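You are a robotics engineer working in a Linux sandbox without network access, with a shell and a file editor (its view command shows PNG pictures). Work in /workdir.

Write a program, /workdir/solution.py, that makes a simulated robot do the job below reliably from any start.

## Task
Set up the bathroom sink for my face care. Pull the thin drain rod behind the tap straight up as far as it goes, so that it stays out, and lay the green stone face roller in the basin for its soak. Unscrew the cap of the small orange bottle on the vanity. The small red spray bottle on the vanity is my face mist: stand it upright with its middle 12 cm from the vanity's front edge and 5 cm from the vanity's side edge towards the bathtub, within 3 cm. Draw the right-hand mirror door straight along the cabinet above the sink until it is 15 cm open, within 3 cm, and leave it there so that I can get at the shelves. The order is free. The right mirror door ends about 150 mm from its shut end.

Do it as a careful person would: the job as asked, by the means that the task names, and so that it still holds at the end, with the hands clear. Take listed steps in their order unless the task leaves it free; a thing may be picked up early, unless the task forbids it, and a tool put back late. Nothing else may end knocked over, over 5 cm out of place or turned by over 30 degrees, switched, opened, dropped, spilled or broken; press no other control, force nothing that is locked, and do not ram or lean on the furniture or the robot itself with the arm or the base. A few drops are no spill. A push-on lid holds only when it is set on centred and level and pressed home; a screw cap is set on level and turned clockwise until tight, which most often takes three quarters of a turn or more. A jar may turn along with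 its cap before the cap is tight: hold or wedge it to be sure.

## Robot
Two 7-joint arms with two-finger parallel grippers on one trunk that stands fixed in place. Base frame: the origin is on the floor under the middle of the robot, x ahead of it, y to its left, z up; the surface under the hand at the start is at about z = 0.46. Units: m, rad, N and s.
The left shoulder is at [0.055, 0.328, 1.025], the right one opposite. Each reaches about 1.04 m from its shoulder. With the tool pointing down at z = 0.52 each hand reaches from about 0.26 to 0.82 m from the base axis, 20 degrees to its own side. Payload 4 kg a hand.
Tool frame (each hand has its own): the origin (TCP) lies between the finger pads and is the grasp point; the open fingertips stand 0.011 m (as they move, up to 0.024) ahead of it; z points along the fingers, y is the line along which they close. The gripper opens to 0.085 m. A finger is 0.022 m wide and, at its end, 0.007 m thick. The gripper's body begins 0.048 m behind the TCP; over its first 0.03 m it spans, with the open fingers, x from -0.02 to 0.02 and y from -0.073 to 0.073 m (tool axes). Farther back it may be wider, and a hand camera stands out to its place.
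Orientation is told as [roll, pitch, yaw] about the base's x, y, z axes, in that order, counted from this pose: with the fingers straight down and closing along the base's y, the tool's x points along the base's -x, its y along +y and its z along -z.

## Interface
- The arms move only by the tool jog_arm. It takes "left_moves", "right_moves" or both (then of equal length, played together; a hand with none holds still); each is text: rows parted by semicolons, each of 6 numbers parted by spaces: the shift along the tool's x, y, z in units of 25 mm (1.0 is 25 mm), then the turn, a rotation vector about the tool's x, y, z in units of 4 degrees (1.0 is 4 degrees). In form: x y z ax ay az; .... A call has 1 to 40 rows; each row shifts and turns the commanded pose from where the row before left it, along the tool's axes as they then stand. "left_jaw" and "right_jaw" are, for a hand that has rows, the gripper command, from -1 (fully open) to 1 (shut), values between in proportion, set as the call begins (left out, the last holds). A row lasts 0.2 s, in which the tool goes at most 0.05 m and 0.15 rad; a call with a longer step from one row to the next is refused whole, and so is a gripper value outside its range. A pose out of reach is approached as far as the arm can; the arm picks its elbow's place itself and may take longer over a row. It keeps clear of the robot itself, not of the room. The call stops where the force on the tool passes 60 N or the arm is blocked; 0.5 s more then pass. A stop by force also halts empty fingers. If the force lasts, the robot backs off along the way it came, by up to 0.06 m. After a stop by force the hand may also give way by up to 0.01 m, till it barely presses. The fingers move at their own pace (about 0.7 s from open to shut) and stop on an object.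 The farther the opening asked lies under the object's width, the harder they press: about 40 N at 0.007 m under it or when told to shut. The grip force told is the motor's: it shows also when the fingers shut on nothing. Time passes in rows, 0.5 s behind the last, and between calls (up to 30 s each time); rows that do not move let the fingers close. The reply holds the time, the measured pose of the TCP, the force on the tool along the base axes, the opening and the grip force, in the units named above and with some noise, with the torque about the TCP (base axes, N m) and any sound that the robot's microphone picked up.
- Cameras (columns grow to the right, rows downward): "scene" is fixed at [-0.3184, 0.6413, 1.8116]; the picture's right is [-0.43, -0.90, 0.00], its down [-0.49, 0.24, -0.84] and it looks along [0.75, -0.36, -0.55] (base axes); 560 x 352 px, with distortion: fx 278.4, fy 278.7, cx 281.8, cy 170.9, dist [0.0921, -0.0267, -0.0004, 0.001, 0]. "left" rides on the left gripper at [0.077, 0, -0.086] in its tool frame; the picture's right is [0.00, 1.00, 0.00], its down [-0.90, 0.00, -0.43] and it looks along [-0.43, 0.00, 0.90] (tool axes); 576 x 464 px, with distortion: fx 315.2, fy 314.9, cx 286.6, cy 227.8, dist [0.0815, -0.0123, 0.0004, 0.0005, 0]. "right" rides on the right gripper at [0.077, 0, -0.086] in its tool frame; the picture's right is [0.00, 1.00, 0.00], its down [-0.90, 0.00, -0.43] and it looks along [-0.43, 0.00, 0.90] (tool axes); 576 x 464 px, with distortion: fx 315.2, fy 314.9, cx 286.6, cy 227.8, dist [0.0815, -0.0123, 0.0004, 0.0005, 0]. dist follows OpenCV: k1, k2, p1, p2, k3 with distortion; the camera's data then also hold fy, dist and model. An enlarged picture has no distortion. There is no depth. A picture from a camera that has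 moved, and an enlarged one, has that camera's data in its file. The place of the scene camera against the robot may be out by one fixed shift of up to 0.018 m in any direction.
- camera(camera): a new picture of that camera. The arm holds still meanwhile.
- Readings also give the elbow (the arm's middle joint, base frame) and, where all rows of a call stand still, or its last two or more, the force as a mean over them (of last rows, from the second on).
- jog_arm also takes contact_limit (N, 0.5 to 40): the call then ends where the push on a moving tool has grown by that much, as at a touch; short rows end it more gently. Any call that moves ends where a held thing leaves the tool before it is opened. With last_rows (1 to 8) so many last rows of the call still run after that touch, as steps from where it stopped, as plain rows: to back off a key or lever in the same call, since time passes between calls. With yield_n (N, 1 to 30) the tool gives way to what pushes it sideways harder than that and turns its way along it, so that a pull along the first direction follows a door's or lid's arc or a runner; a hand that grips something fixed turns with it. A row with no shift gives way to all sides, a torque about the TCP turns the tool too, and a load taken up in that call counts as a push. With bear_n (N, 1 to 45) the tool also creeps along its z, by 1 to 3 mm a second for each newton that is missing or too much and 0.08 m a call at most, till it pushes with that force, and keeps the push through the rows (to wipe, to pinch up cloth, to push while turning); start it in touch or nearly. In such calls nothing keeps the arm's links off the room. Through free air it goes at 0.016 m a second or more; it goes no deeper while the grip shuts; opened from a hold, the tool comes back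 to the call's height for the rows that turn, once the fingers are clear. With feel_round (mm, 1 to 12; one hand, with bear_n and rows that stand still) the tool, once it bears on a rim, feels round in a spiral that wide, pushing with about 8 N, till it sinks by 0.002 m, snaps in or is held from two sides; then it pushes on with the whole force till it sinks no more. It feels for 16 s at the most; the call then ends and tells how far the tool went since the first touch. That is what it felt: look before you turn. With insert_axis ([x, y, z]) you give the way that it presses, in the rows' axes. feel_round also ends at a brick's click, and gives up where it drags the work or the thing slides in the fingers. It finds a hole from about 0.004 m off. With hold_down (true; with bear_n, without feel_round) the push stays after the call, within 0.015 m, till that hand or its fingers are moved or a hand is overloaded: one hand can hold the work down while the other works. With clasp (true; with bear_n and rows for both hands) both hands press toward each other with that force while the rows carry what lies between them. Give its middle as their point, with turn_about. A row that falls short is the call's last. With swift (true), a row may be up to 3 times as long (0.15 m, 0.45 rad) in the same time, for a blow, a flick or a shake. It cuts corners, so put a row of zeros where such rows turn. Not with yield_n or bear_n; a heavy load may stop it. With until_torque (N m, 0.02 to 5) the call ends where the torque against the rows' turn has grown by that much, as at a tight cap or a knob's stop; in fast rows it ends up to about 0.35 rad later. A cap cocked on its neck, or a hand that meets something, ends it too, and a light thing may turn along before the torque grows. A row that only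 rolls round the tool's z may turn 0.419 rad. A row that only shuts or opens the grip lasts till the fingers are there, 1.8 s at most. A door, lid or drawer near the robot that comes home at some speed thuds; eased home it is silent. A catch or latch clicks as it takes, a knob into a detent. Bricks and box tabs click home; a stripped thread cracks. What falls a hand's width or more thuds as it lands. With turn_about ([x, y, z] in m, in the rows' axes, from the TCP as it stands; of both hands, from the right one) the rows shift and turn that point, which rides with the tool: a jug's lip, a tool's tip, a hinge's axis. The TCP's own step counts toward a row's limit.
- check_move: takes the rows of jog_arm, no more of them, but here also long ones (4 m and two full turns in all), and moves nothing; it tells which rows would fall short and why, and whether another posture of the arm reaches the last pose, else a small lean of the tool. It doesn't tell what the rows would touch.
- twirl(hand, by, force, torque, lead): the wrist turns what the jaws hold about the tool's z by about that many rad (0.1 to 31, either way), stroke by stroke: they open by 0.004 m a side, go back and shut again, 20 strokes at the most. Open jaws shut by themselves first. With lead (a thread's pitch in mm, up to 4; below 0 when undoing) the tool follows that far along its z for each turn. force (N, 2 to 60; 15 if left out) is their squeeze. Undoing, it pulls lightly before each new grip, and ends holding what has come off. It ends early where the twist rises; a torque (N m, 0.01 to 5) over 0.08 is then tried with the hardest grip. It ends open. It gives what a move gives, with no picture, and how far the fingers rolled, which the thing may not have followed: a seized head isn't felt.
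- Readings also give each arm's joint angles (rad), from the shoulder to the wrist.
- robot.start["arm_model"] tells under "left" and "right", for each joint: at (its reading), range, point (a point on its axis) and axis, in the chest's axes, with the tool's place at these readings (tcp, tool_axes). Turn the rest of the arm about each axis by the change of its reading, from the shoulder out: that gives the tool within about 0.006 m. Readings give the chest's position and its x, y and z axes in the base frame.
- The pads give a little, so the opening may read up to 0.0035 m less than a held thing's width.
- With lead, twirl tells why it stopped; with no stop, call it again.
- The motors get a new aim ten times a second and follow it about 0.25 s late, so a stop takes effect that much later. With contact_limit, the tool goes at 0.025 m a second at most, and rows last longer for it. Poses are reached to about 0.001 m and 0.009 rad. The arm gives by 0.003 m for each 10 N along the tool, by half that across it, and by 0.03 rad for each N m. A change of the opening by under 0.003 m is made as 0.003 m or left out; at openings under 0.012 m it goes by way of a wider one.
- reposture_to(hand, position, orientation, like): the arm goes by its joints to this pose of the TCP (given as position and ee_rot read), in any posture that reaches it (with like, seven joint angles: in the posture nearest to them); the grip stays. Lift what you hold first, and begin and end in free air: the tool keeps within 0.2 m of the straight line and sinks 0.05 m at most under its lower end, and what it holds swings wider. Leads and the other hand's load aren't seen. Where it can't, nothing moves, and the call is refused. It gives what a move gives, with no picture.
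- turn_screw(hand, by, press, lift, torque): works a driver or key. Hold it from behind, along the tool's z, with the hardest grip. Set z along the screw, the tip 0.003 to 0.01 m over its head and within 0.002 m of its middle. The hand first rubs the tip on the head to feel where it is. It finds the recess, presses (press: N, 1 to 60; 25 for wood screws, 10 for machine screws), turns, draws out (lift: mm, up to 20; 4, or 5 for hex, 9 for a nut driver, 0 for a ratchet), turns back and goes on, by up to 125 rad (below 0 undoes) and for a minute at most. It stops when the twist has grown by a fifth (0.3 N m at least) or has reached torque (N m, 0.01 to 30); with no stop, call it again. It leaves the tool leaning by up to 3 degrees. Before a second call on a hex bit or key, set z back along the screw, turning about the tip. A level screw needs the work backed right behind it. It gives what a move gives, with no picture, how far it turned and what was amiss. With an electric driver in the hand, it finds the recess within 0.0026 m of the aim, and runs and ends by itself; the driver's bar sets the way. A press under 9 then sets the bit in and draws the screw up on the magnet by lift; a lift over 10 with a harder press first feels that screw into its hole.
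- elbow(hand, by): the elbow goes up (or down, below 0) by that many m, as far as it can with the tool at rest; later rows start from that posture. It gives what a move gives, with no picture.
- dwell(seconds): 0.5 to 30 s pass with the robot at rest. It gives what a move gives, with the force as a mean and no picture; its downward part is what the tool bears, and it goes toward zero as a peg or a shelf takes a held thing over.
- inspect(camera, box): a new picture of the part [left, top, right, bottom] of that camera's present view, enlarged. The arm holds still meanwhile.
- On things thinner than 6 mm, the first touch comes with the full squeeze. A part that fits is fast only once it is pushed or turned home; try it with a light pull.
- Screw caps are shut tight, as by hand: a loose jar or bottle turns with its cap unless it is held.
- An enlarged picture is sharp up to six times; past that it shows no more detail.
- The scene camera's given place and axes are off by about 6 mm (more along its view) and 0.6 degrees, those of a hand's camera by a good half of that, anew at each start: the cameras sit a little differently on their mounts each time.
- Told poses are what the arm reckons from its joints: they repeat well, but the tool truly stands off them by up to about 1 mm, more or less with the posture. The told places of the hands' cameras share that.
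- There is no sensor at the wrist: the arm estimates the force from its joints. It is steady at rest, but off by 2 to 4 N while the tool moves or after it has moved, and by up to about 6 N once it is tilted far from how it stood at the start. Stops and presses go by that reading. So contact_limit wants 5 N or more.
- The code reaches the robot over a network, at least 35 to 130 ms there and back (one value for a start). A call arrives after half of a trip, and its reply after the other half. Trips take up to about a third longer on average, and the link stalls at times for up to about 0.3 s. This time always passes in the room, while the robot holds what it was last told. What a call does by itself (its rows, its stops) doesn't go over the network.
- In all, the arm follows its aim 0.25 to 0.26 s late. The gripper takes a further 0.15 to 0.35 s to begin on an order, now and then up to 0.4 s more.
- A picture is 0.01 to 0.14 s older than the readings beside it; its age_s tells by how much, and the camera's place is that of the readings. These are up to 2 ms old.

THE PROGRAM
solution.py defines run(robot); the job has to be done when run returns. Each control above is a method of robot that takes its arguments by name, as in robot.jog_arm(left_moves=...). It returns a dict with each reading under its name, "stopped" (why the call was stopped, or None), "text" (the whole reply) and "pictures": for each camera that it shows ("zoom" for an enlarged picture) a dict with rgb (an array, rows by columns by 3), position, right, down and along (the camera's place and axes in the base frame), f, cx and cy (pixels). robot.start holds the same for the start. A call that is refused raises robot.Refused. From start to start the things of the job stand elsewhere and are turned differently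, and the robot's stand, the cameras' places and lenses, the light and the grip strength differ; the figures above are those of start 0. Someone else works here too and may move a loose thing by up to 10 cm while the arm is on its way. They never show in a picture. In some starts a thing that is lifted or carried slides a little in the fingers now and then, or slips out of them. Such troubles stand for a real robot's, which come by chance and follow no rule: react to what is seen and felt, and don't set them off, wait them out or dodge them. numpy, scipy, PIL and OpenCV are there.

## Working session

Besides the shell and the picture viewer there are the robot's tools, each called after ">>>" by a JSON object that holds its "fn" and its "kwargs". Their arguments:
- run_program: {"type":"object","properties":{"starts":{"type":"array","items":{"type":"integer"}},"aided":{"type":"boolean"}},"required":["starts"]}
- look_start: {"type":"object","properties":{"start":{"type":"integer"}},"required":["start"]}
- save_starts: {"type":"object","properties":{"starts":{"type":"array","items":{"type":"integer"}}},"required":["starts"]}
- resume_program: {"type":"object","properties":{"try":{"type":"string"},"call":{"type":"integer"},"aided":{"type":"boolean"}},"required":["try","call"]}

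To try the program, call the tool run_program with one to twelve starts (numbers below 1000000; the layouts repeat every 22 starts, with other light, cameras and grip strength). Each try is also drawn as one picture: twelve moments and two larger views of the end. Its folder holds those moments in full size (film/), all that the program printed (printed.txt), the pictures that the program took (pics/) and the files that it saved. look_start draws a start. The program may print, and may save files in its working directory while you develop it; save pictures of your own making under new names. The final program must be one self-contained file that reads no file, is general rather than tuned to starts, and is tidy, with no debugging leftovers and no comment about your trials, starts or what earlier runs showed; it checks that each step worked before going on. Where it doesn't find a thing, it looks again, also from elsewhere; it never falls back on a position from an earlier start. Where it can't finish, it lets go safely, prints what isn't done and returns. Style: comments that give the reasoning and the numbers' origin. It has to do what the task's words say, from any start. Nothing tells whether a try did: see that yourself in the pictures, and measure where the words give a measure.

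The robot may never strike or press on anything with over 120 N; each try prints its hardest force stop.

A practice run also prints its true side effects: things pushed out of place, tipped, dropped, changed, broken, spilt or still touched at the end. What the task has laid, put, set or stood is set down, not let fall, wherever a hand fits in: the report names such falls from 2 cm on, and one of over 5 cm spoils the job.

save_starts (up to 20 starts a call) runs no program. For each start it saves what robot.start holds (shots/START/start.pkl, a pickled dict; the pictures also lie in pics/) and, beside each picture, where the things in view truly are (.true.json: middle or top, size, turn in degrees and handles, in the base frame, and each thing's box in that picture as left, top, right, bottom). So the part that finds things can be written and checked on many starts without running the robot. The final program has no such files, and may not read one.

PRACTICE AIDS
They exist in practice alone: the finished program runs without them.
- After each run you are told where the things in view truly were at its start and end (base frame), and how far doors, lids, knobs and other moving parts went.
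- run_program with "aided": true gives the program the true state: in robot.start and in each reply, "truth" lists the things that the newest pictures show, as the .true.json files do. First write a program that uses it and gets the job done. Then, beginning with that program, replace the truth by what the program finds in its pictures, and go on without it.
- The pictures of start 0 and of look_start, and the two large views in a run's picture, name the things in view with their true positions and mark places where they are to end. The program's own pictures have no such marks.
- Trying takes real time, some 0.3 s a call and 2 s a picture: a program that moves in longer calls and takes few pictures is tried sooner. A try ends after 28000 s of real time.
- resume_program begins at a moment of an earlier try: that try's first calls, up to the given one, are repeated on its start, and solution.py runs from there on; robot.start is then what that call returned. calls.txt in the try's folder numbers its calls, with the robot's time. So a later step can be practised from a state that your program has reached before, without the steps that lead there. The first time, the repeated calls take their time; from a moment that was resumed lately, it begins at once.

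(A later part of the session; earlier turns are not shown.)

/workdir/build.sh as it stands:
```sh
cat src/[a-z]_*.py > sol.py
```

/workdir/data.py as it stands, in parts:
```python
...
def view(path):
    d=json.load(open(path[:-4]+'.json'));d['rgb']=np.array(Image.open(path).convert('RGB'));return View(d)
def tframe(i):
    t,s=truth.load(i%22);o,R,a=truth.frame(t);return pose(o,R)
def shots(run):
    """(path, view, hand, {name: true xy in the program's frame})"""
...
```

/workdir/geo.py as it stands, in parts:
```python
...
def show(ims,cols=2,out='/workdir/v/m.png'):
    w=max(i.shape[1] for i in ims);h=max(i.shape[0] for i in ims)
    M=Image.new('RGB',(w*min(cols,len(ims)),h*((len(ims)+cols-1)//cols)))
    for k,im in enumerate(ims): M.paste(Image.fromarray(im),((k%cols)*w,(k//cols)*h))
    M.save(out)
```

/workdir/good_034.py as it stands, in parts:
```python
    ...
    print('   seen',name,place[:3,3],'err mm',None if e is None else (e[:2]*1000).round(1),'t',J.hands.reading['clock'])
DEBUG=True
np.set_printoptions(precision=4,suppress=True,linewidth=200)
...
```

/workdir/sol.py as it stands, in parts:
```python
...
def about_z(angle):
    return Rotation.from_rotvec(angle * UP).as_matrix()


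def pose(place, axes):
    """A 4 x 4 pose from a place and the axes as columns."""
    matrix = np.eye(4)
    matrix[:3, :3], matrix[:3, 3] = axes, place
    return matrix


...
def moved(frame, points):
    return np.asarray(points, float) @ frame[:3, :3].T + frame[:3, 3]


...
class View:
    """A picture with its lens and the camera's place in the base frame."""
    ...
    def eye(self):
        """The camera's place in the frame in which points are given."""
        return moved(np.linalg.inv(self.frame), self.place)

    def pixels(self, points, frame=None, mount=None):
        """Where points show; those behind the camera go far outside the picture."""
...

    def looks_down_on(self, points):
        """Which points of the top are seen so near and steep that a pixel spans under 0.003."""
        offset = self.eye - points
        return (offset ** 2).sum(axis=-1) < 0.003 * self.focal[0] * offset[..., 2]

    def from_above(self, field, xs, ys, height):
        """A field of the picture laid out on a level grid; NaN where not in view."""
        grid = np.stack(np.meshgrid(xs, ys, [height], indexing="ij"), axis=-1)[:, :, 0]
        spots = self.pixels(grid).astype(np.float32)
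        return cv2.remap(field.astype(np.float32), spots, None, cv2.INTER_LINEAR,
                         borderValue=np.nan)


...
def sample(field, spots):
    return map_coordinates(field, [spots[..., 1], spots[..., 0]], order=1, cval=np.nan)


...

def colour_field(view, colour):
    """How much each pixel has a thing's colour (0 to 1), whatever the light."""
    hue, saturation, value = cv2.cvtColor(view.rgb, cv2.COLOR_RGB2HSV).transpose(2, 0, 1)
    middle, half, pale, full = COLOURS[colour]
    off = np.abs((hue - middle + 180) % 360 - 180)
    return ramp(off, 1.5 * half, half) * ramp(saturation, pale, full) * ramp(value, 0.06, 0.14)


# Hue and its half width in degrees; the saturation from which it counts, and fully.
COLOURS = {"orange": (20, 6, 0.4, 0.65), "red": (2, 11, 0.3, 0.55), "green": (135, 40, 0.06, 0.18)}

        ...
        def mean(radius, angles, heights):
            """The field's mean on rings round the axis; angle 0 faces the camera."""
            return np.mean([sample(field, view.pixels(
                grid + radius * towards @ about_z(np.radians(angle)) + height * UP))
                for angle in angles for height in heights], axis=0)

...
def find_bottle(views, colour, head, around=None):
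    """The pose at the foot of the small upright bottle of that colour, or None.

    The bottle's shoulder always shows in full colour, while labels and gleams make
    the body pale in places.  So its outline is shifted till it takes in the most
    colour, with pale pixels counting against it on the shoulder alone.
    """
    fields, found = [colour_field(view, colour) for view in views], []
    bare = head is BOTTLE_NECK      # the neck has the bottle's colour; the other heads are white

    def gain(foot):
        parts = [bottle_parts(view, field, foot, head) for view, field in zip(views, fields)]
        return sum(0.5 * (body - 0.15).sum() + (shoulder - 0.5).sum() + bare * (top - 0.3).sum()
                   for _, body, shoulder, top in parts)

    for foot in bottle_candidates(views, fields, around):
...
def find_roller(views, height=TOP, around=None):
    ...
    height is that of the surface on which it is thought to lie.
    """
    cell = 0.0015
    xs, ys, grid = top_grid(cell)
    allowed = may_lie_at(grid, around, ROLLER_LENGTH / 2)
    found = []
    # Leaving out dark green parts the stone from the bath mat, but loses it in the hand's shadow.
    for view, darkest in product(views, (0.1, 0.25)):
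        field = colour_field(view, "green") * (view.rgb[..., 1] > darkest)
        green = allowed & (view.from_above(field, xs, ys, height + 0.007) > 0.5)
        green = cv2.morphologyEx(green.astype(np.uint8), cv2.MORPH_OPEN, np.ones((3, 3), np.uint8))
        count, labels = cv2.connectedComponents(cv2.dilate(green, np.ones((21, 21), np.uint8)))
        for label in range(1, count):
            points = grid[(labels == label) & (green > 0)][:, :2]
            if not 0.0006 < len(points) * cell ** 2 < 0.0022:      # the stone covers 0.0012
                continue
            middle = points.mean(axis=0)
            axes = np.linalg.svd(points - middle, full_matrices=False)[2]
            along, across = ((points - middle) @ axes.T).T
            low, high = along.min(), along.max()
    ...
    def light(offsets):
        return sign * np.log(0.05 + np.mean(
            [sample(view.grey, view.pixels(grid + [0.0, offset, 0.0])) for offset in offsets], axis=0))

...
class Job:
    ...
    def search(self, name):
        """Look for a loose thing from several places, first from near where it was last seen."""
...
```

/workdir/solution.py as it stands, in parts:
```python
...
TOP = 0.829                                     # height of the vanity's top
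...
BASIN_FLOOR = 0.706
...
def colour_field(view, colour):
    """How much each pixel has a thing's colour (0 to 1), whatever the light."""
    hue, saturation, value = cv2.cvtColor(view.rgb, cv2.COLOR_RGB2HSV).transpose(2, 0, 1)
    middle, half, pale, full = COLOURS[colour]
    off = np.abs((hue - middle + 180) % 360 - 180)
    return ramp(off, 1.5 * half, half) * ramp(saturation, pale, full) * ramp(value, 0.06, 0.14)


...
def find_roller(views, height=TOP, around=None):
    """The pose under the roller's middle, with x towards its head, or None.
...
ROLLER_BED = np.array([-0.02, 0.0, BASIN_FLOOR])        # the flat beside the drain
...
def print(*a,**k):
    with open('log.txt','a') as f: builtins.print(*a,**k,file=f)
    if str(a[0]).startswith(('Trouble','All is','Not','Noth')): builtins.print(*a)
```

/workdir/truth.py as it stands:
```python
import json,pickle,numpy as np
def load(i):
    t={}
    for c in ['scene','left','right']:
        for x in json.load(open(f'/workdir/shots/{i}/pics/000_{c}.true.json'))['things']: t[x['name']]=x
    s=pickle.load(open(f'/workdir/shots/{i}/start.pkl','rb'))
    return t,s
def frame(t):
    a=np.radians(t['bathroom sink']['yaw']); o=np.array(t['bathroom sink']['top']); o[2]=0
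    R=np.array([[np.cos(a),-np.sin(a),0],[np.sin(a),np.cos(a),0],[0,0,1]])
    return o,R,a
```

View /workdir/v/m.png

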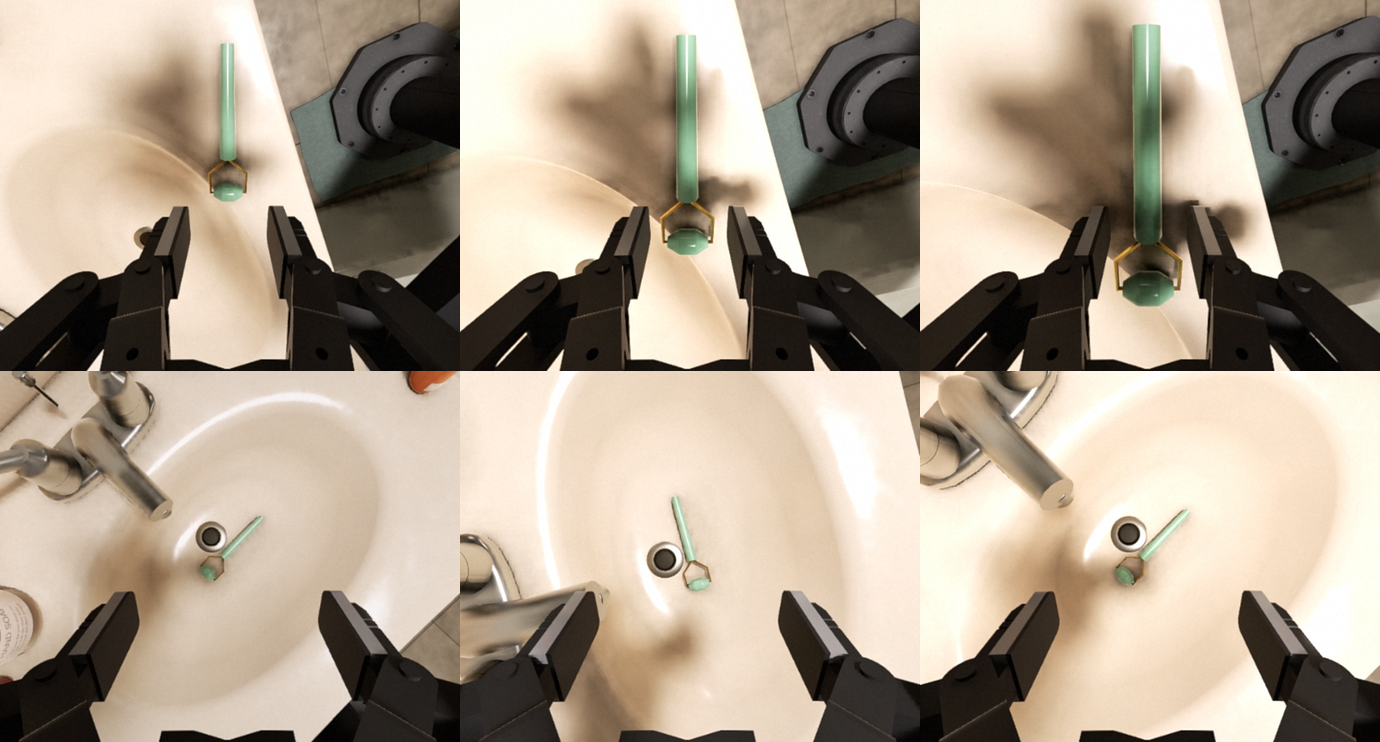

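```bash
cd /workdir; for r in 037_start21 037_start5 037_start7 037_start13 034_start14 034_start9; do echo $r; grep -E "^rim|^  pressed|^  turned" runs/$r/log.txt | cut -c1-120; done; cat > t_r4.py <<'EOF'
from data import *
import geo
sol.DEBUG=2
S={p[-12:-9]:V for p,V,h,l in shots('runs/037_start5')}
ims=[]
for k,h in (('016',TOP),('075',TOP),('101',BASIN_FLOOR),('104',BASIN_FLOOR)):
    V=S[k];print(k);find_roller([V],h,None if h==TOP else ROLLER_BED)
    f=colour_field(V,'green');hsv=cv2.cvtColor(V.rgb,cv2.COLOR_RGB2HSV)
    g=(V.rgb[...,1]>V.rgb[...,0]+0.03)&(V.rgb[...,1]>0.45);print(np.percentile(hsv[g],[5,50,95],axis=0).round(2).T, np.median(V.rgb[V.grey>0.6],axis=0))
    ims+=[(V.rgb*255).astype(np.uint8),np.dstack(3*[(f*255).astype(np.uint8)])]
geo.show(ims,4)
EOF
python t_r4.py; cat t_r3.py
```

```text
037_start21
rim 0.007 0.0229 [-0.1178 -0.3014  0.9358] [ 0.3001 -0.0997 -0.6   ]
  pressed 0.0229 [-0.1178 -0.3018  0.9344] [-3.2032  2.8965 19.7   ] 0.0112
  pressed 0.0229 [-0.1173 -0.3019  0.9336] [-6.2048  4.3932 32.6   ] 0.0181
  pressed 0.0229 [-0.1172 -0.302   0.9331] [-6.7054  4.8927 35.8   ] 0.0191
  turned 0.0229 [-0.1154 -0.3003  0.9234] [-0.1039  3.5999 16.9   ] [(26.0, 0), (26.0, 0)]
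rim 0.007 0.0229 [-0.118  -0.3022  0.937 ] [ 0.3002 -0.1997  1.2   ]
  pressed 0.0229 [-0.1177 -0.303   0.9346] [-3.8015  1.3958 20.8   ] 0.0102
  pressed 0.0229 [-0.1174 -0.3033  0.9341] [-6.8035  3.1926 34.8   ] 0.0182
  pressed 0.0229 [-0.1169 -0.3034  0.9333] [-6.9036  3.2924 35.2   ] 0.0187
  turned 0.0229 [-0.1153 -0.3009  0.9234] [-0.4053  4.7996 16.6   ] [(26.0, 0), (29.0, 0)]
rim 0.007 0.0229 [-0.1208 -0.3025  0.9364] [ 0.8989  1.001  -0.1   ]
  pressed 0.0229 [-0.1198 -0.3034  0.9338] [-0.6044  3.9993 18.2   ] 0.01
  pressed 0.0229 [-0.1183 -0.3035  0.9329] [-1.5064  5.7984 32.6   ] 0.018
  pressed 0.0229 [-0.1182 -0.3034  0.9328] [-3.107   6.3966 37.1   ] 0.0197
  turned 0.0223 [-0.119  -0.3025  0.9231] [ 0.3957  3.9004 17.8   ] [(26.0, 0), (35.0, 0)]
rim 0.007 0.0232 [-0.1208 -0.3023  0.9355] [0.9993 0.6011 0.7   ]
  pressed 0.0232 [-0.1199 -0.3028  0.9322] [-2.3012  1.0975 17.7   ] 0.0093
  pressed 0.0232 [-0.1189 -0.303   0.9238] [ 0.0978  2.0001 19.7   ] 0.0105
  turned 0.0232 [-0.1191 -0.3018  0.9233] [-1.406   5.4985 19.3   ] [(48.0, 0), (57.0, 0)]
rim 0.007 0.022 [-0.1272 -0.302   0.9356] [-1.4984 -1.5016 -0.5   ]
  pressed 0.022 [-0.125  -0.3026  0.935 ] [-3.6011  0.9961 20.7   ] 0.012
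  pressed 0.022 [-0.1241 -0.3023  0.9345] [-5.5028  2.594  33.2   ] 0.0184
  pressed 0.022 [-0.1241 -0.3024  0.9343] [-5.5043  3.894  35.4   ] 0.0195
  turned 0.0223 [-0.1248 -0.3019  0.9246] [-0.3016  1.4997 18.    ] [(68.0, 0), (131.0, 0)]
037_start5
rim 0.007 0.0216 [-0.2002 -0.1906  0.9345] [1.6965 0.1478 0.7   ]
  pressed 0.0216 [-0.2004 -0.1907  0.9345] [-0.3702  4.4534 17.1   ] 0.0126
  pressed 0.0216 [-0.2004 -0.1907  0.9345] [-1.6498  6.2871 25.1   ] 0.0189
  pressed 0.0216 [-0.2003 -0.1908  0.9345] [-3.5677  8.6134 36.8   ] 0.0279
  turned 0.0211 [-0.2002 -0.1903  0.9349] [-4.635  10.3772 38.7   ] [(-8.0, 0), (68.0, 0)]
037_start7
rim 0.007 0.0228 [-0.1999 -0.129   0.9359] [-1.9793 -2.1219 -0.6   ]
  pressed 0.0228 [-0.2    -0.1292  0.9358] [-3.7483  2.191  14.2   ] 0.0125
  pressed 0.0223 [-0.1999 -0.1293  0.9358] [-5.0221  6.0091 23.1   ] 0.0189
  pressed 0.0223 [-0.1995 -0.1302  0.9352] [-6.0835  8.9079 33.4   ] 0.0278
  turned 0.0223 [-0.1996 -0.1303  0.9354] [-7.0021  6.2914 35.2   ] [(112.0, 0), (-72.0, 1)]
037_start13
rim 0.007 0.0223 [-0.2251 -0.2963  0.9356] [ 0.6015 -0.7989 -0.1   ]
  pressed 0.0223 [-0.2252 -0.2962  0.9356] [-1.5901 -5.203  18.4   ] 0.0126
  pressed 0.0223 [-0.225  -0.2958  0.9354] [-3.0845 -8.1059 28.2   ] 0.0187
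  pressed 0.0223 [-0.2249 -0.2956  0.9353] [-3.8813 -9.8074 36.6   ] 0.0237
  turned 0.0221 [-0.2248 -0.296   0.9353] [-1.7889 -5.8034 36.8   ] [(-162.0, 0), (-16.0, 0)]
034_start14
rim 0.007 0.0224 [-0.1994 -0.1908  0.9355] [-1.979  -1.4155  0.3   ]
  pressed 0.0224 [-0.1997 -0.1909  0.934 ] [-5.5881  3.0371 28.1   ] 0.0111
  pressed 0.0224 [-0.1997 -0.1909  0.9337] [-6.5786  4.0264 33.7   ] 0.0141
  pressed 0.0224 [-0.1996 -0.191   0.9332] [-6.296   4.3094 33.9   ] 0.0147
  turned 0.0228 [-0.199  -0.1914  0.9228] [-0.9894 -0.8491 11.    ] [(-32.0, 0), (-23.0, 0)]
rim 0.007 0.0224 [-0.1997 -0.1902  0.9354] [-1.2722 -0.9907 -0.4   ]
  pressed 0.0224 [-0.1999 -0.1907  0.9344] [-5.7295  3.037  27.2   ] 0.0116
  pressed 0.0224 [-0.1999 -0.1908  0.9341] [-6.9323  4.2383 35.3   ] 0.0148
  pressed 0.0224 [-0.1998 -0.1909  0.9339] [-7.0737  4.2382 35.6   ] 0.0148
  turned 0.0224 [-0.1998 -0.1907  0.9343] [-7.3568  4.5209 35.9   ] [(-34.0, 0), (-153.0, 0)]
034_start9
rim 0.007 0.0226 [-0.1994 -0.1915  0.9355] [2.1881 1.2093 1.2   ]
  pressed 0.0226 [-0.1994 -0.1914  0.9354] [-0.0187  5.6568 18.4   ] 0.0125
  pressed 0.0226 [-0.1992 -0.1916  0.9354] [-0.6646  8.5538 26.6   ] 0.0189
  pressed 0.0226 [-0.1994 -0.1916  0.935 ] [-1.024  10.3204 37.1   ] 0.0264
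  turned 0.0226 [-0.1993 -0.1918  0.9353] [-2.7869  8.8297 37.9   ] [(65.0, 0), (-124.0, 0)]
016
import data,sol,sol_old,numpy as np,glob,truth,re
from sol import *
for run in sorted(glob.glob('runs/0*')):
    try: S=data.shots(run)
    except Exception as e: continue
    i=int(re.search(r'start(\d+)',run).group(1));t,s=truth.load(i%22);TF=data.tframe(i)
    tr=moved(np.linalg.inv(TF),t['jade face roller']['centre'])
    row=[]
    for p,V,h,l in S:
        res=[]
        for m in (sol_old,sol):
            r=m.find_roller([V],TOP,None)
            res.append('-' if r is None else '%d'%(np.linalg.norm((r[:3,3]-tr)[:2])*1000))
        if res!=['-','-']: row.append(p.split('/')[-1][:3]+':'+'/'.join(res))
    print(run,len(S),' '.join(row),flush=True)Traceback (most recent call last):
  File "/workdir/t_r4.py", line 9, in <module>
    g=(V.rgb[...,1]>V.rgb[...,0]+0.03)&(V.rgb[...,1]>0.45);print(np.percentile(hsv[g],[5,50,95],axis=0).round(2).T, np.median(V.rgb[V.grey>0.6],axis=0))
                                                                 ~~~~~~~~~~~~~^^^^^^^^^^^^^^^^^^^^^^^^^
    return _quantile_unchecked(
        a, q, axis, out, overwrite_input, method, keepdims, weights)
    return _ureduce(a,
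                    func=_quantile_ureduce_func,
    ...<5 lines>...
                    overwrite_input=overwrite_input,
                    method=method)
    r = func(a, **kwargs)
    result = _quantile(arr,
                       quantiles=q,
    ...<2 lines>...
                       out=out,
                       weights=wgt)
    slices_having_nans = np.isnan(arr[-1, ...])
                                  ~~~^^^^^^^^^
IndexError: index -1 is out of bounds for axis 0 with size 0
```

View /workdir/v/m.png

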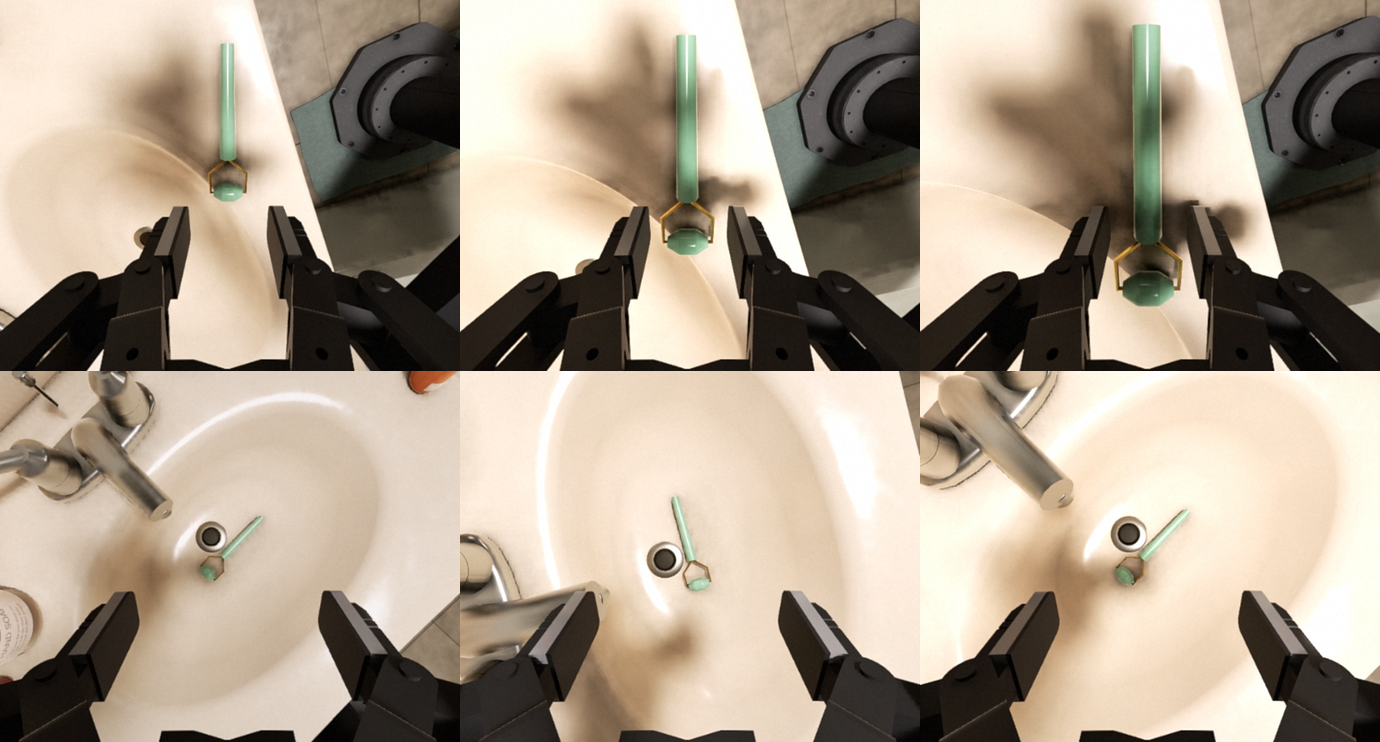

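```bash
cd /workdir && sed -i "s/('016',TOP),/('011',TOP),/" t_r4.py && python t_r4.py
```

```text
011
   roller 0.134 0.025 0.00097 0.0181
   roller 0.134 0.025 0.00097 0.0181
[[ 85.79 122.36 130.4 ]
 [  0.1    0.13   0.2 ]
 [  0.6    0.85   0.89]] [0.9345 0.8652 0.7928]
075
   roller 0.115 0.027 0.00111 0.017
   roller 0.115 0.027 0.00111 0.017
[[ 95.58 130.87 140.17]
 [  0.07   0.09   0.23]
 [  0.46   0.5    0.83]] [0.929  0.8498 0.7669]
101
[[ 81.82 107.27 118.88]
 [  0.09   0.15   0.27]
 [  0.49   0.73   0.85]] [0.8529 0.7851 0.7161]
104
[[ 80.87 113.27 122.87]
 [  0.08   0.14   0.2 ]
 [  0.67   0.83   0.95]] [0.9515 0.8742 0.794 ]
```

View /workdir/v/m.png

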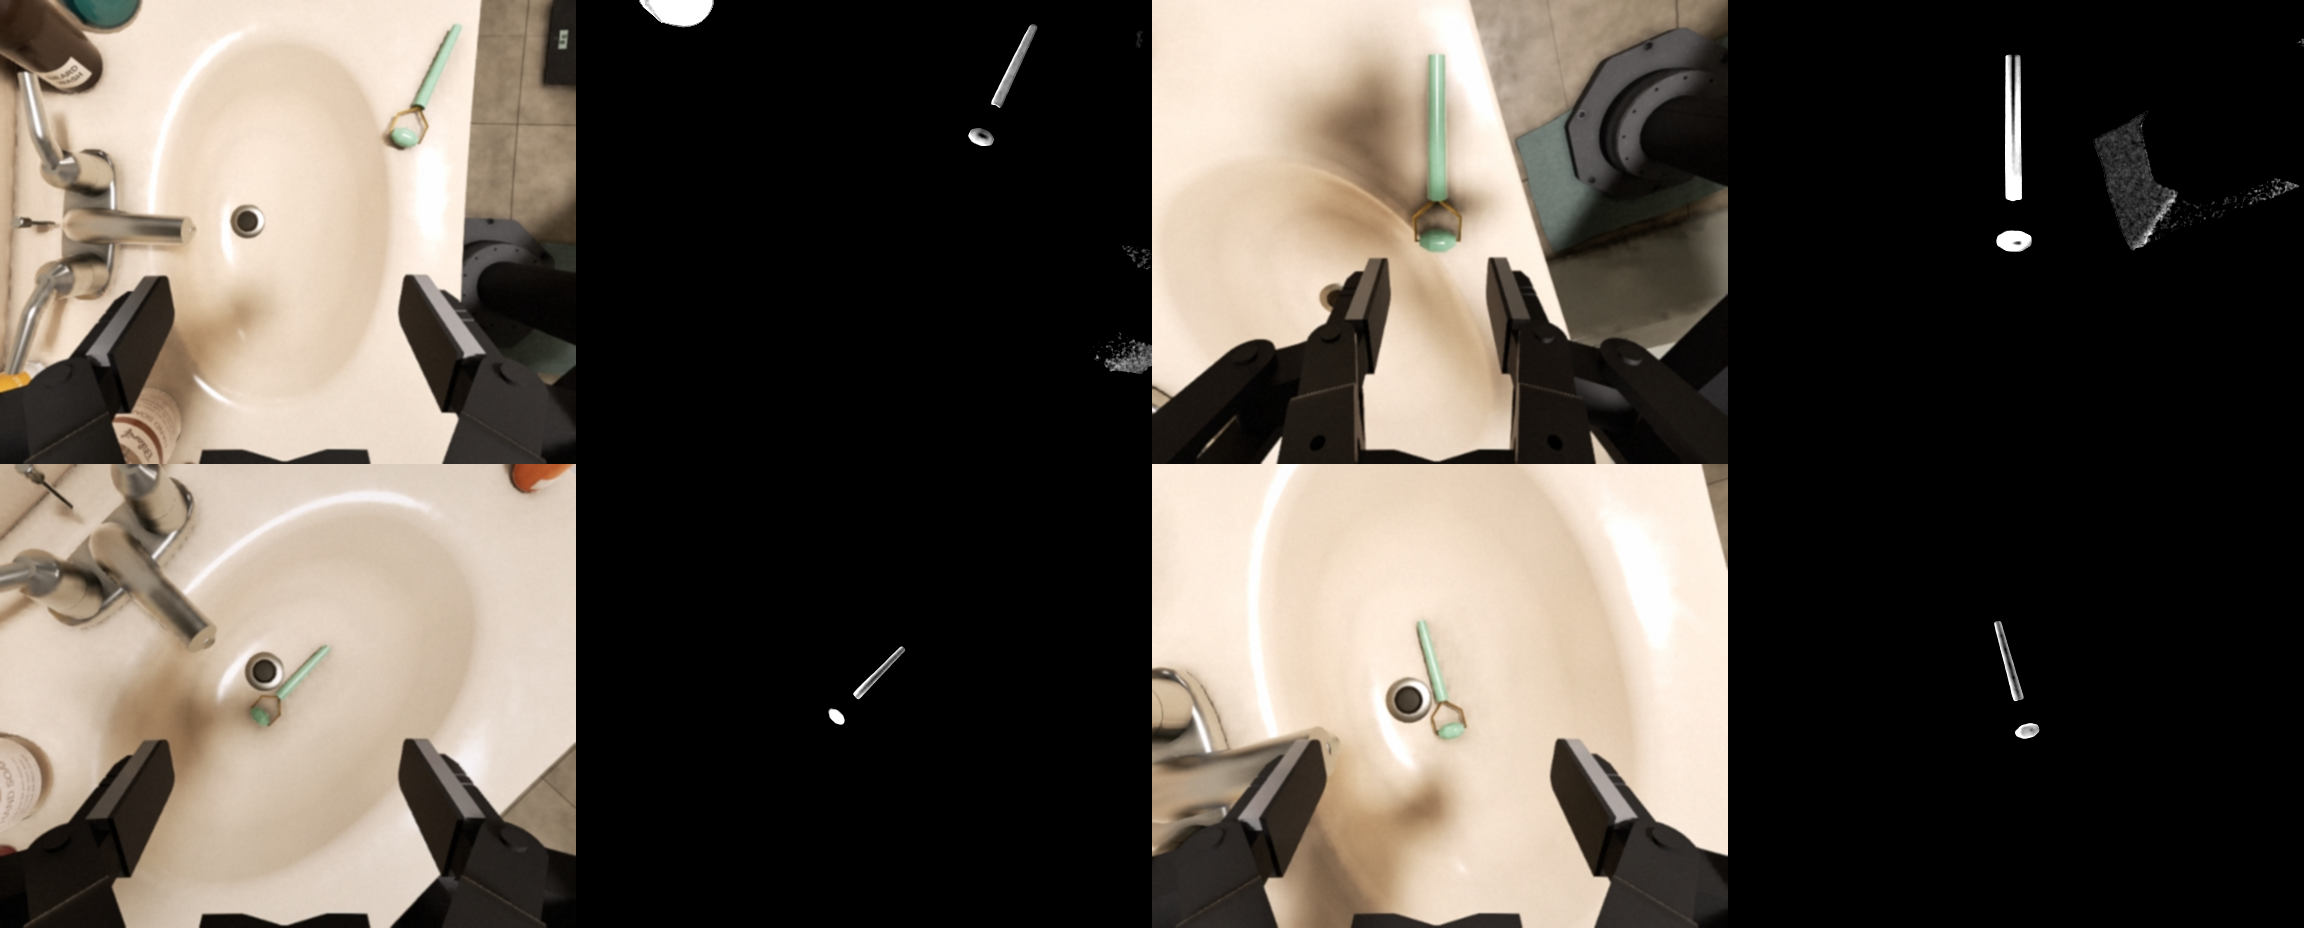

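```bash
cd /workdir && cat > t_r5.py <<'EOF'
import data,sol,numpy as np,glob,truth,re,pickle
from sol import *
np.set_printoptions(precision=2,suppress=True,linewidth=200)
def stats(V,P):
    pts=moved(P,np.array([[x,y,0.011] for x in np.linspace(-0.06,0.015,30) for y in (-0.002,0,0.002)]))
    px=V.pixels(pts)
    if not((px>2).all() and (px<np.array(V.grey.shape[::-1])-3).all()): return None
    c=np.stack([sample(V.rgb[...,k],px) for k in range(3)],-1).astype(np.float32)
    if np.median(c[:,1]-c[:,0])<0.02: return None
    lo,hi=np.percentile(V.grey,[60,90]);w=np.median(V.rgb[(V.grey>lo)&(V.grey<=hi)],axis=0)
    a=cv2.cvtColor(c[None],cv2.COLOR_RGB2HSV)[0];b=cv2.cvtColor(np.float32(c*w.mean()/w)[None],cv2.COLOR_RGB2HSV)[0]
    return np.r_[np.median(a[:,:2],0),np.median(b[:,:2],0),np.percentile(b[:,1],15),np.median(b[:,2]),w]
R=[]
for run in sorted(glob.glob('runs/0*')):
    try: S=data.shots(run)
    except Exception as e: continue
    i=int(re.search(r'start(\d+)',run).group(1));t,s=truth.load(i%22);o,Rm,a=truth.frame(t);Fi=np.linalg.inv(pose(o,Rm))
    r=t['jade face roller'];P=pose(np.r_[moved(Fi,r['centre'])[:2],TOP],about_z(np.radians(r['yaw'])-a));rows=[]
    for p,V,h,l in S[:14]:
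        f=find_roller([V])
        x=stats(V,f) if f is not None else None
        if x is not None: rows.append(x)
    if rows: print(run,len(rows),np.min(rows,0)[:6],np.max(rows,0)[:6],np.median(rows,0)[6:],flush=True)
rows=[]
for i in range(62):
    t,s=truth.load(i);o,Rm,a=truth.frame(t);F=pose(o,Rm);r=t['jade face roller']
    for cam,p in s['pictures'].items():
        if cam=='scene': continue
        V=View(p);V.frame=F;best=None
        for flip in (0,np.pi):
            P=pose(np.r_[moved(np.linalg.inv(F),r['centre'])[:2],TOP],about_z(np.radians(r['yaw'])-a+flip));x=stats(V,P)
            if x is not None and (best is None or x[4]>best[4]): best=x
        if best is not None: rows.append(best)
print(len(rows));print(np.percentile(rows,[0,10,50,90,100],axis=0))
EOF
time python t_r5.py
```

```text
runs/010_start0 3 [122.05   0.27 157.02   0.33   0.27   0.25] [127.58   0.32 165.88   0.37   0.35   0.52] [0.71 0.65 0.53]
runs/011_start3 3 [135.37   0.16 165.79   0.21   0.19   0.73] [139.56   0.17 168.56   0.22   0.21   0.82] [0.85 0.8  0.74]
runs/012_start3 3 [136.     0.16 165.7    0.22   0.2    0.73] [139.42   0.17 169.17   0.22   0.21   0.82] [0.85 0.8  0.74]
runs/014_start3 8 [134.37   0.16 152.58   0.22   0.18   0.46] [143.56   0.26 170.7    0.28   0.25   0.82] [0.87 0.8  0.74]
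runs/015_start1 5 [133.48   0.17 164.61   0.23   0.21   0.68] [138.32   0.19 173.16   0.25   0.23   0.83] [0.8  0.75 0.69]
runs/015_start11 4 [116.18   0.21 168.22   0.26   0.24   0.63] [125.28   0.23 172.43   0.3    0.25   0.7 ] [0.75 0.68 0.57]
runs/015_start14 4 [135.92   0.19 166.91   0.21   0.2    0.69] [142.44   0.21 174.95   0.24   0.22   0.82] [0.78 0.76 0.69]
runs/015_start6 7 [109.24   0.15 144.56   0.2    0.19   0.27] [130.39   0.32 175.94   0.33   0.31   0.85] [0.78 0.73 0.64]
runs/029_start14 5 [127.54   0.19 153.75   0.23   0.21   0.42] [139.96   0.28 172.66   0.33   0.29   0.73] [0.75 0.71 0.64]
runs/029_start2 10 [118.14   0.14 142.88   0.18   0.16   0.28] [129.98   0.28 165.18   0.32   0.31   0.81] [0.89 0.83 0.75]
runs/029_start6 4 [125.08   0.18 163.02   0.24   0.22   0.53] [127.43   0.25 169.75   0.32   0.27   0.71] [0.73 0.67 0.58]
runs/031_start14 5 [127.16   0.19 153.15   0.23   0.21   0.49] [140.76   0.28 172.49   0.33   0.28   0.73] [0.75 0.72 0.64]
runs/031_start2 4 [118.02   0.14 142.47   0.18   0.16   0.3 ] [130.16   0.27 165.53   0.32   0.31   0.82] [0.87 0.82 0.75]
runs/031_start6 4 [124.8    0.18 162.74   0.23   0.22   0.52] [127.58   0.25 169.27   0.33   0.27   0.71] [0.73 0.67 0.58]
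runs/034_start13 4 [119.     0.21 153.83   0.27   0.25   0.51] [127.97   0.27 169.42   0.33   0.28   0.83] [0.87 0.8  0.67]
runs/034_start14 8 [127.16   0.18 153.29   0.2    0.19   0.47] [140.37   0.28 176.75   0.33   0.29   0.75] [0.71 0.67 0.59]
runs/034_start7 8 [114.94   0.16 139.92   0.18   0.18   0.34] [136.5    0.3  185.14   0.31   0.3    0.78] [0.73 0.71 0.64]
runs/034_start9 4 [116.97   0.15 165.46   0.23   0.22   0.55] [117.93   0.22 175.84   0.3    0.26   0.72] [0.77 0.69 0.59]
runs/037_start13 7 [112.85   0.21 145.26   0.27   0.25   0.29] [127.83   0.32 169.66   0.35   0.31   0.83] [0.86 0.8  0.67]
runs/037_start21 9 [121.79   0.18 155.45   0.22   0.21   0.34] [127.68   0.3  174.64   0.35   0.32   0.74] [0.75 0.69 0.57]
runs/037_start5 7 [115.75   0.13 143.43   0.19   0.19   0.46] [127.78   0.27 169.06   0.31   0.28   0.87] [0.94 0.87 0.78]
runs/037_start7 8 [108.64   0.16 124.37   0.21   0.2    0.18] [135.67   0.36 186.16   0.33   0.3    0.72] [0.75 0.71 0.63]
39
[[ 78.52   0.09 133.36   0.12   0.03   0.13   0.53   0.47   0.39]
 [ 96.54   0.15 137.94   0.19   0.1    0.34   0.63   0.57   0.51]
 [117.06   0.21 157.89   0.24   0.21   0.65   0.76   0.71   0.65]
 [132.92   0.27 172.97   0.28   0.25   0.79   0.88   0.84   0.75]
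 [141.75   0.31 204.28   0.3    0.27   1.03   1.     0.94   0.85]]
real	1m0.917s
user	0m56.718s
sys	0m4.779s
```

```bash
cd /workdir && python - <<'EOF'
def sub(path, old, new):
    s=open(path).read(); assert s.count(old)==1,(path,old[:60],s.count(old)); open(path,'w').write(s.replace(old,new))
C='src/c_see.py'
sub(C,'''def colour_field(view, colour):
    """How much each pixel has a thing's colour (0 to 1), whatever the light."""
    hue, saturation, value = cv2.cvtColor(view.rgb, cv2.COLOR_RGB2HSV).transpose(2, 0, 1)''','''def colour_field(rgb, colour):
    """How much each pixel has a thing's colour (0 to 1), whatever the light."""
    hue, saturation, value = cv2.cvtColor(rgb, cv2.COLOR_RGB2HSV).transpose(2, 0, 1)''')
sub(C,"colour_field(view, colour) for view in views","colour_field(view.rgb, colour) for view in views")
sub(C,'"green": (135, 40, 0.06, 0.18)}','"green": (158, 28, 0.07, 0.17)}')
sub(C,'''        field = colour_field(view, "green") * (view.rgb[..., 1] > darkest)
        green = allowed & (view.from_above(field, xs, ys, height + 0.007) > 0.5)
        green = cv2.morphologyEx(green.astype(np.uint8), cv2.MORPH_OPEN, np.ones((3, 3), np.uint8))
''','''        field = colour_field(view.balanced(), "green") * (view.rgb[..., 1] > darkest)
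        green = np.uint8(allowed & (view.from_above(field, xs, ys, height + 0.007) > 0.5))
        for operation in (cv2.MORPH_CLOSE, cv2.MORPH_OPEN):     # fill in gleams, drop specks
            green = cv2.morphologyEx(green, operation, np.ones((3, 3), np.uint8))
''')
sub(C,'''    def looks_down_on(self, points):''','''    def balanced(self):
        """The picture with the light's cast taken out: its bright part is the cream top."""
        low, high = np.percentile(self.grey, [60, 90])
        white = np.median(self.rgb[(self.grey >= low) & (self.grey <= high)], axis=0) + 0.01
        return np.float32(self.rgb * white.mean() / white)

    def looks_down_on(self, points):''')
EOF
cp good_034.py sol_old.py; sed -i 's/^DEBUG=True/DEBUG=False/' sol_old.py; sh build.sh; cat > t_r3.py <<'EOF'
import data,sol,sol_old,numpy as np,glob,truth,re,sys
from sol import *
for run in sorted(glob.glob('runs/0*'))[int(sys.argv[1])::2]:
    try: S=data.shots(run)
    except Exception as e: continue
    i=int(re.search(r'start(\d+)',run).group(1));t,s=truth.load(i%22);TF=data.tframe(i)
    tr=moved(np.linalg.inv(TF),t['jade face roller']['centre'])
    row=[]
    for p,V,h,l in S[:26]:
        for H,ref,ar,tag in ((TOP,tr,None,''),(BASIN_FLOOR,ROLLER_BED,ROLLER_BED,'B')):
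            if tag and not(np.linalg.norm(V.eye-ROLLER_BED)<0.46 and np.hypot(*V.eye[:2])<.13): continue
            res=[]
            for m in (sol_old,sol):
                r=m.find_roller([V],H,ar)
                res.append('-' if r is None else '%d'%(np.linalg.norm((r[:3,3]-ref)[:2])*1000))
            if res!=['-','-']: row.append(p.split('/')[-1][:3]+tag+':'+'/'.join(res))
    print(run[5:],' '.join(row),flush=True)
EOF
export OMP_NUM_THREADS=1; python t_r3.py 0 > v/a.txt & python t_r3.py 1 > v/b.txt; wait; sort v/a.txt v/b.txt
```

```text
010_start0 004:7/7 057:6/6 060:8/8 066B:6/-
011_start3 004:0/1 008:1/3 011:3/3
012_start3 004:0/1 008:1/3 011:2/2
014_start3 004:-/1 008:1/3 011:2/3 071:2/2 073:1/2 077:6/6 082:1/2 084:1/1 086:6/6 101B:4/5
015_start1 004:2/3 006:2/3 009:3/3 061:3/3 064:3/3 081B:0/0
015_start11 004:1/1 009:2/2 013:2/2 072:1/1 074:1/2 090B:2/2
015_start14 004:1/1 006:2/2 062:3/6 064:3/6 082B:60/59
015_start6 006:1/1 011:2/2 065:3/2 067:3/3 086:97/- 091:99/99 093:101/101 109B:6/6
029_start14 006:1/1 010:2/3 014:3/4 078:3/3 080:3/4 097B:3/3
029_start2 005:1/1 012:2/2 075:2/2 080:1/1 085:2/2 087:2/3 093:3/0 098:2/2 103:1/1 108:2/2 110:2/2 116:3/0 123:2/2 127:1/1 132:2/2 136:2/3 151B:2/-
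029_start6 006:1/1 011:2/2 073:3/3 075:4/4 091B:3/4
031_start14 006:1/1 010:3/4 014:4/4 078:3/3 080:4/4 095B:3/3
031_start2 005:1/1 012:1/2 077:2/3 079:3/3 095B:0/0
031_start6 006:1/1 011:2/2 071:3/3 073:4/4 088B:4/4
034_start13 005:1/1 012:2/3 079:3/2 081:3/3 096B:5/5
034_start14 006:1/2 010:3/4 014:3/3 079:3/3 081:3/3 106:19/19 115:16/16 117:16/16 131B:2/3
034_start7 006:1/2 009:2/2 011:3/3 121:4/4 123:4/4 132:30/- 140:32/32 149:32/32 154:30/- 156:30/31 170B:2/3
034_start9 006:1/1 009:1/2 011:5/5 075:4/4 080:4/5 097B:3/3
037_start13 005:1/1 012:2/3 078:3/3 080:4/4 082:4/4 085:5/5 087:6/6 101B:4/3
037_start21 004:2/2 010:2/3 079:1/2 081:2/2 084:2/2 086:3/4 094:2/3 099:2/2 101:2/3 104:2/3 106:3/3 122B:3/3
037_start5 006:-/1 009:-/2 011:1/2 070:10/3 075:13/3 077:10/4 080:10/4 082:11/- 084:6/- 101B:-/11 104B:-/11 112B:-/10 138B:-/12
037_start7 006:2/2 009:2/2 011:3/3 161:3/4 163:4/4 165:5/5 167:5/5 170:3/4 184B:3/3
```

```bash
cd /workdir; cat > t_r6.py <<'EOF'
from data import *
import geo
sol.DEBUG=2;ims=[]
for run,k,h in (('029_start2','151',BASIN_FLOOR),('015_start6','086',TOP),('034_start7','132',TOP),('037_start5','082',TOP)):
    V={p[-12:-9]:V for p,V,_,l in shots('runs/'+run)}[k];print(run,k);find_roller([V],h,None if h==TOP else ROLLER_BED)
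    f=colour_field(V.balanced(),'green')
    ims+=[(V.balanced().clip(0,1)*255).astype(np.uint8),np.dstack(3*[(f*255).astype(np.uint8)])]
geo.show([cv2.resize(i,None,fx=.6,fy=.6) for i in ims],4)
EOF
python t_r6.py
```

```text
029_start2 151
   roller 0.101 0.024 0.00079 -0.018
   roller 0.101 0.024 0.00079 -0.018
015_start6 086
   roller 0.17 0.061 0.00166 -0.0065
   roller 0.083 0.037 0.00101 0.0177
   roller 0.144 0.059 0.00155 -0.0487
034_start7 132
   roller 0.156 0.029 0.0014 0.0191
   roller 0.155 0.029 0.00139 0.0144
037_start5 082
   roller 0.138 0.088 0.00193 0.0275
   roller 0.139 0.081 0.0018 -0.0163
```

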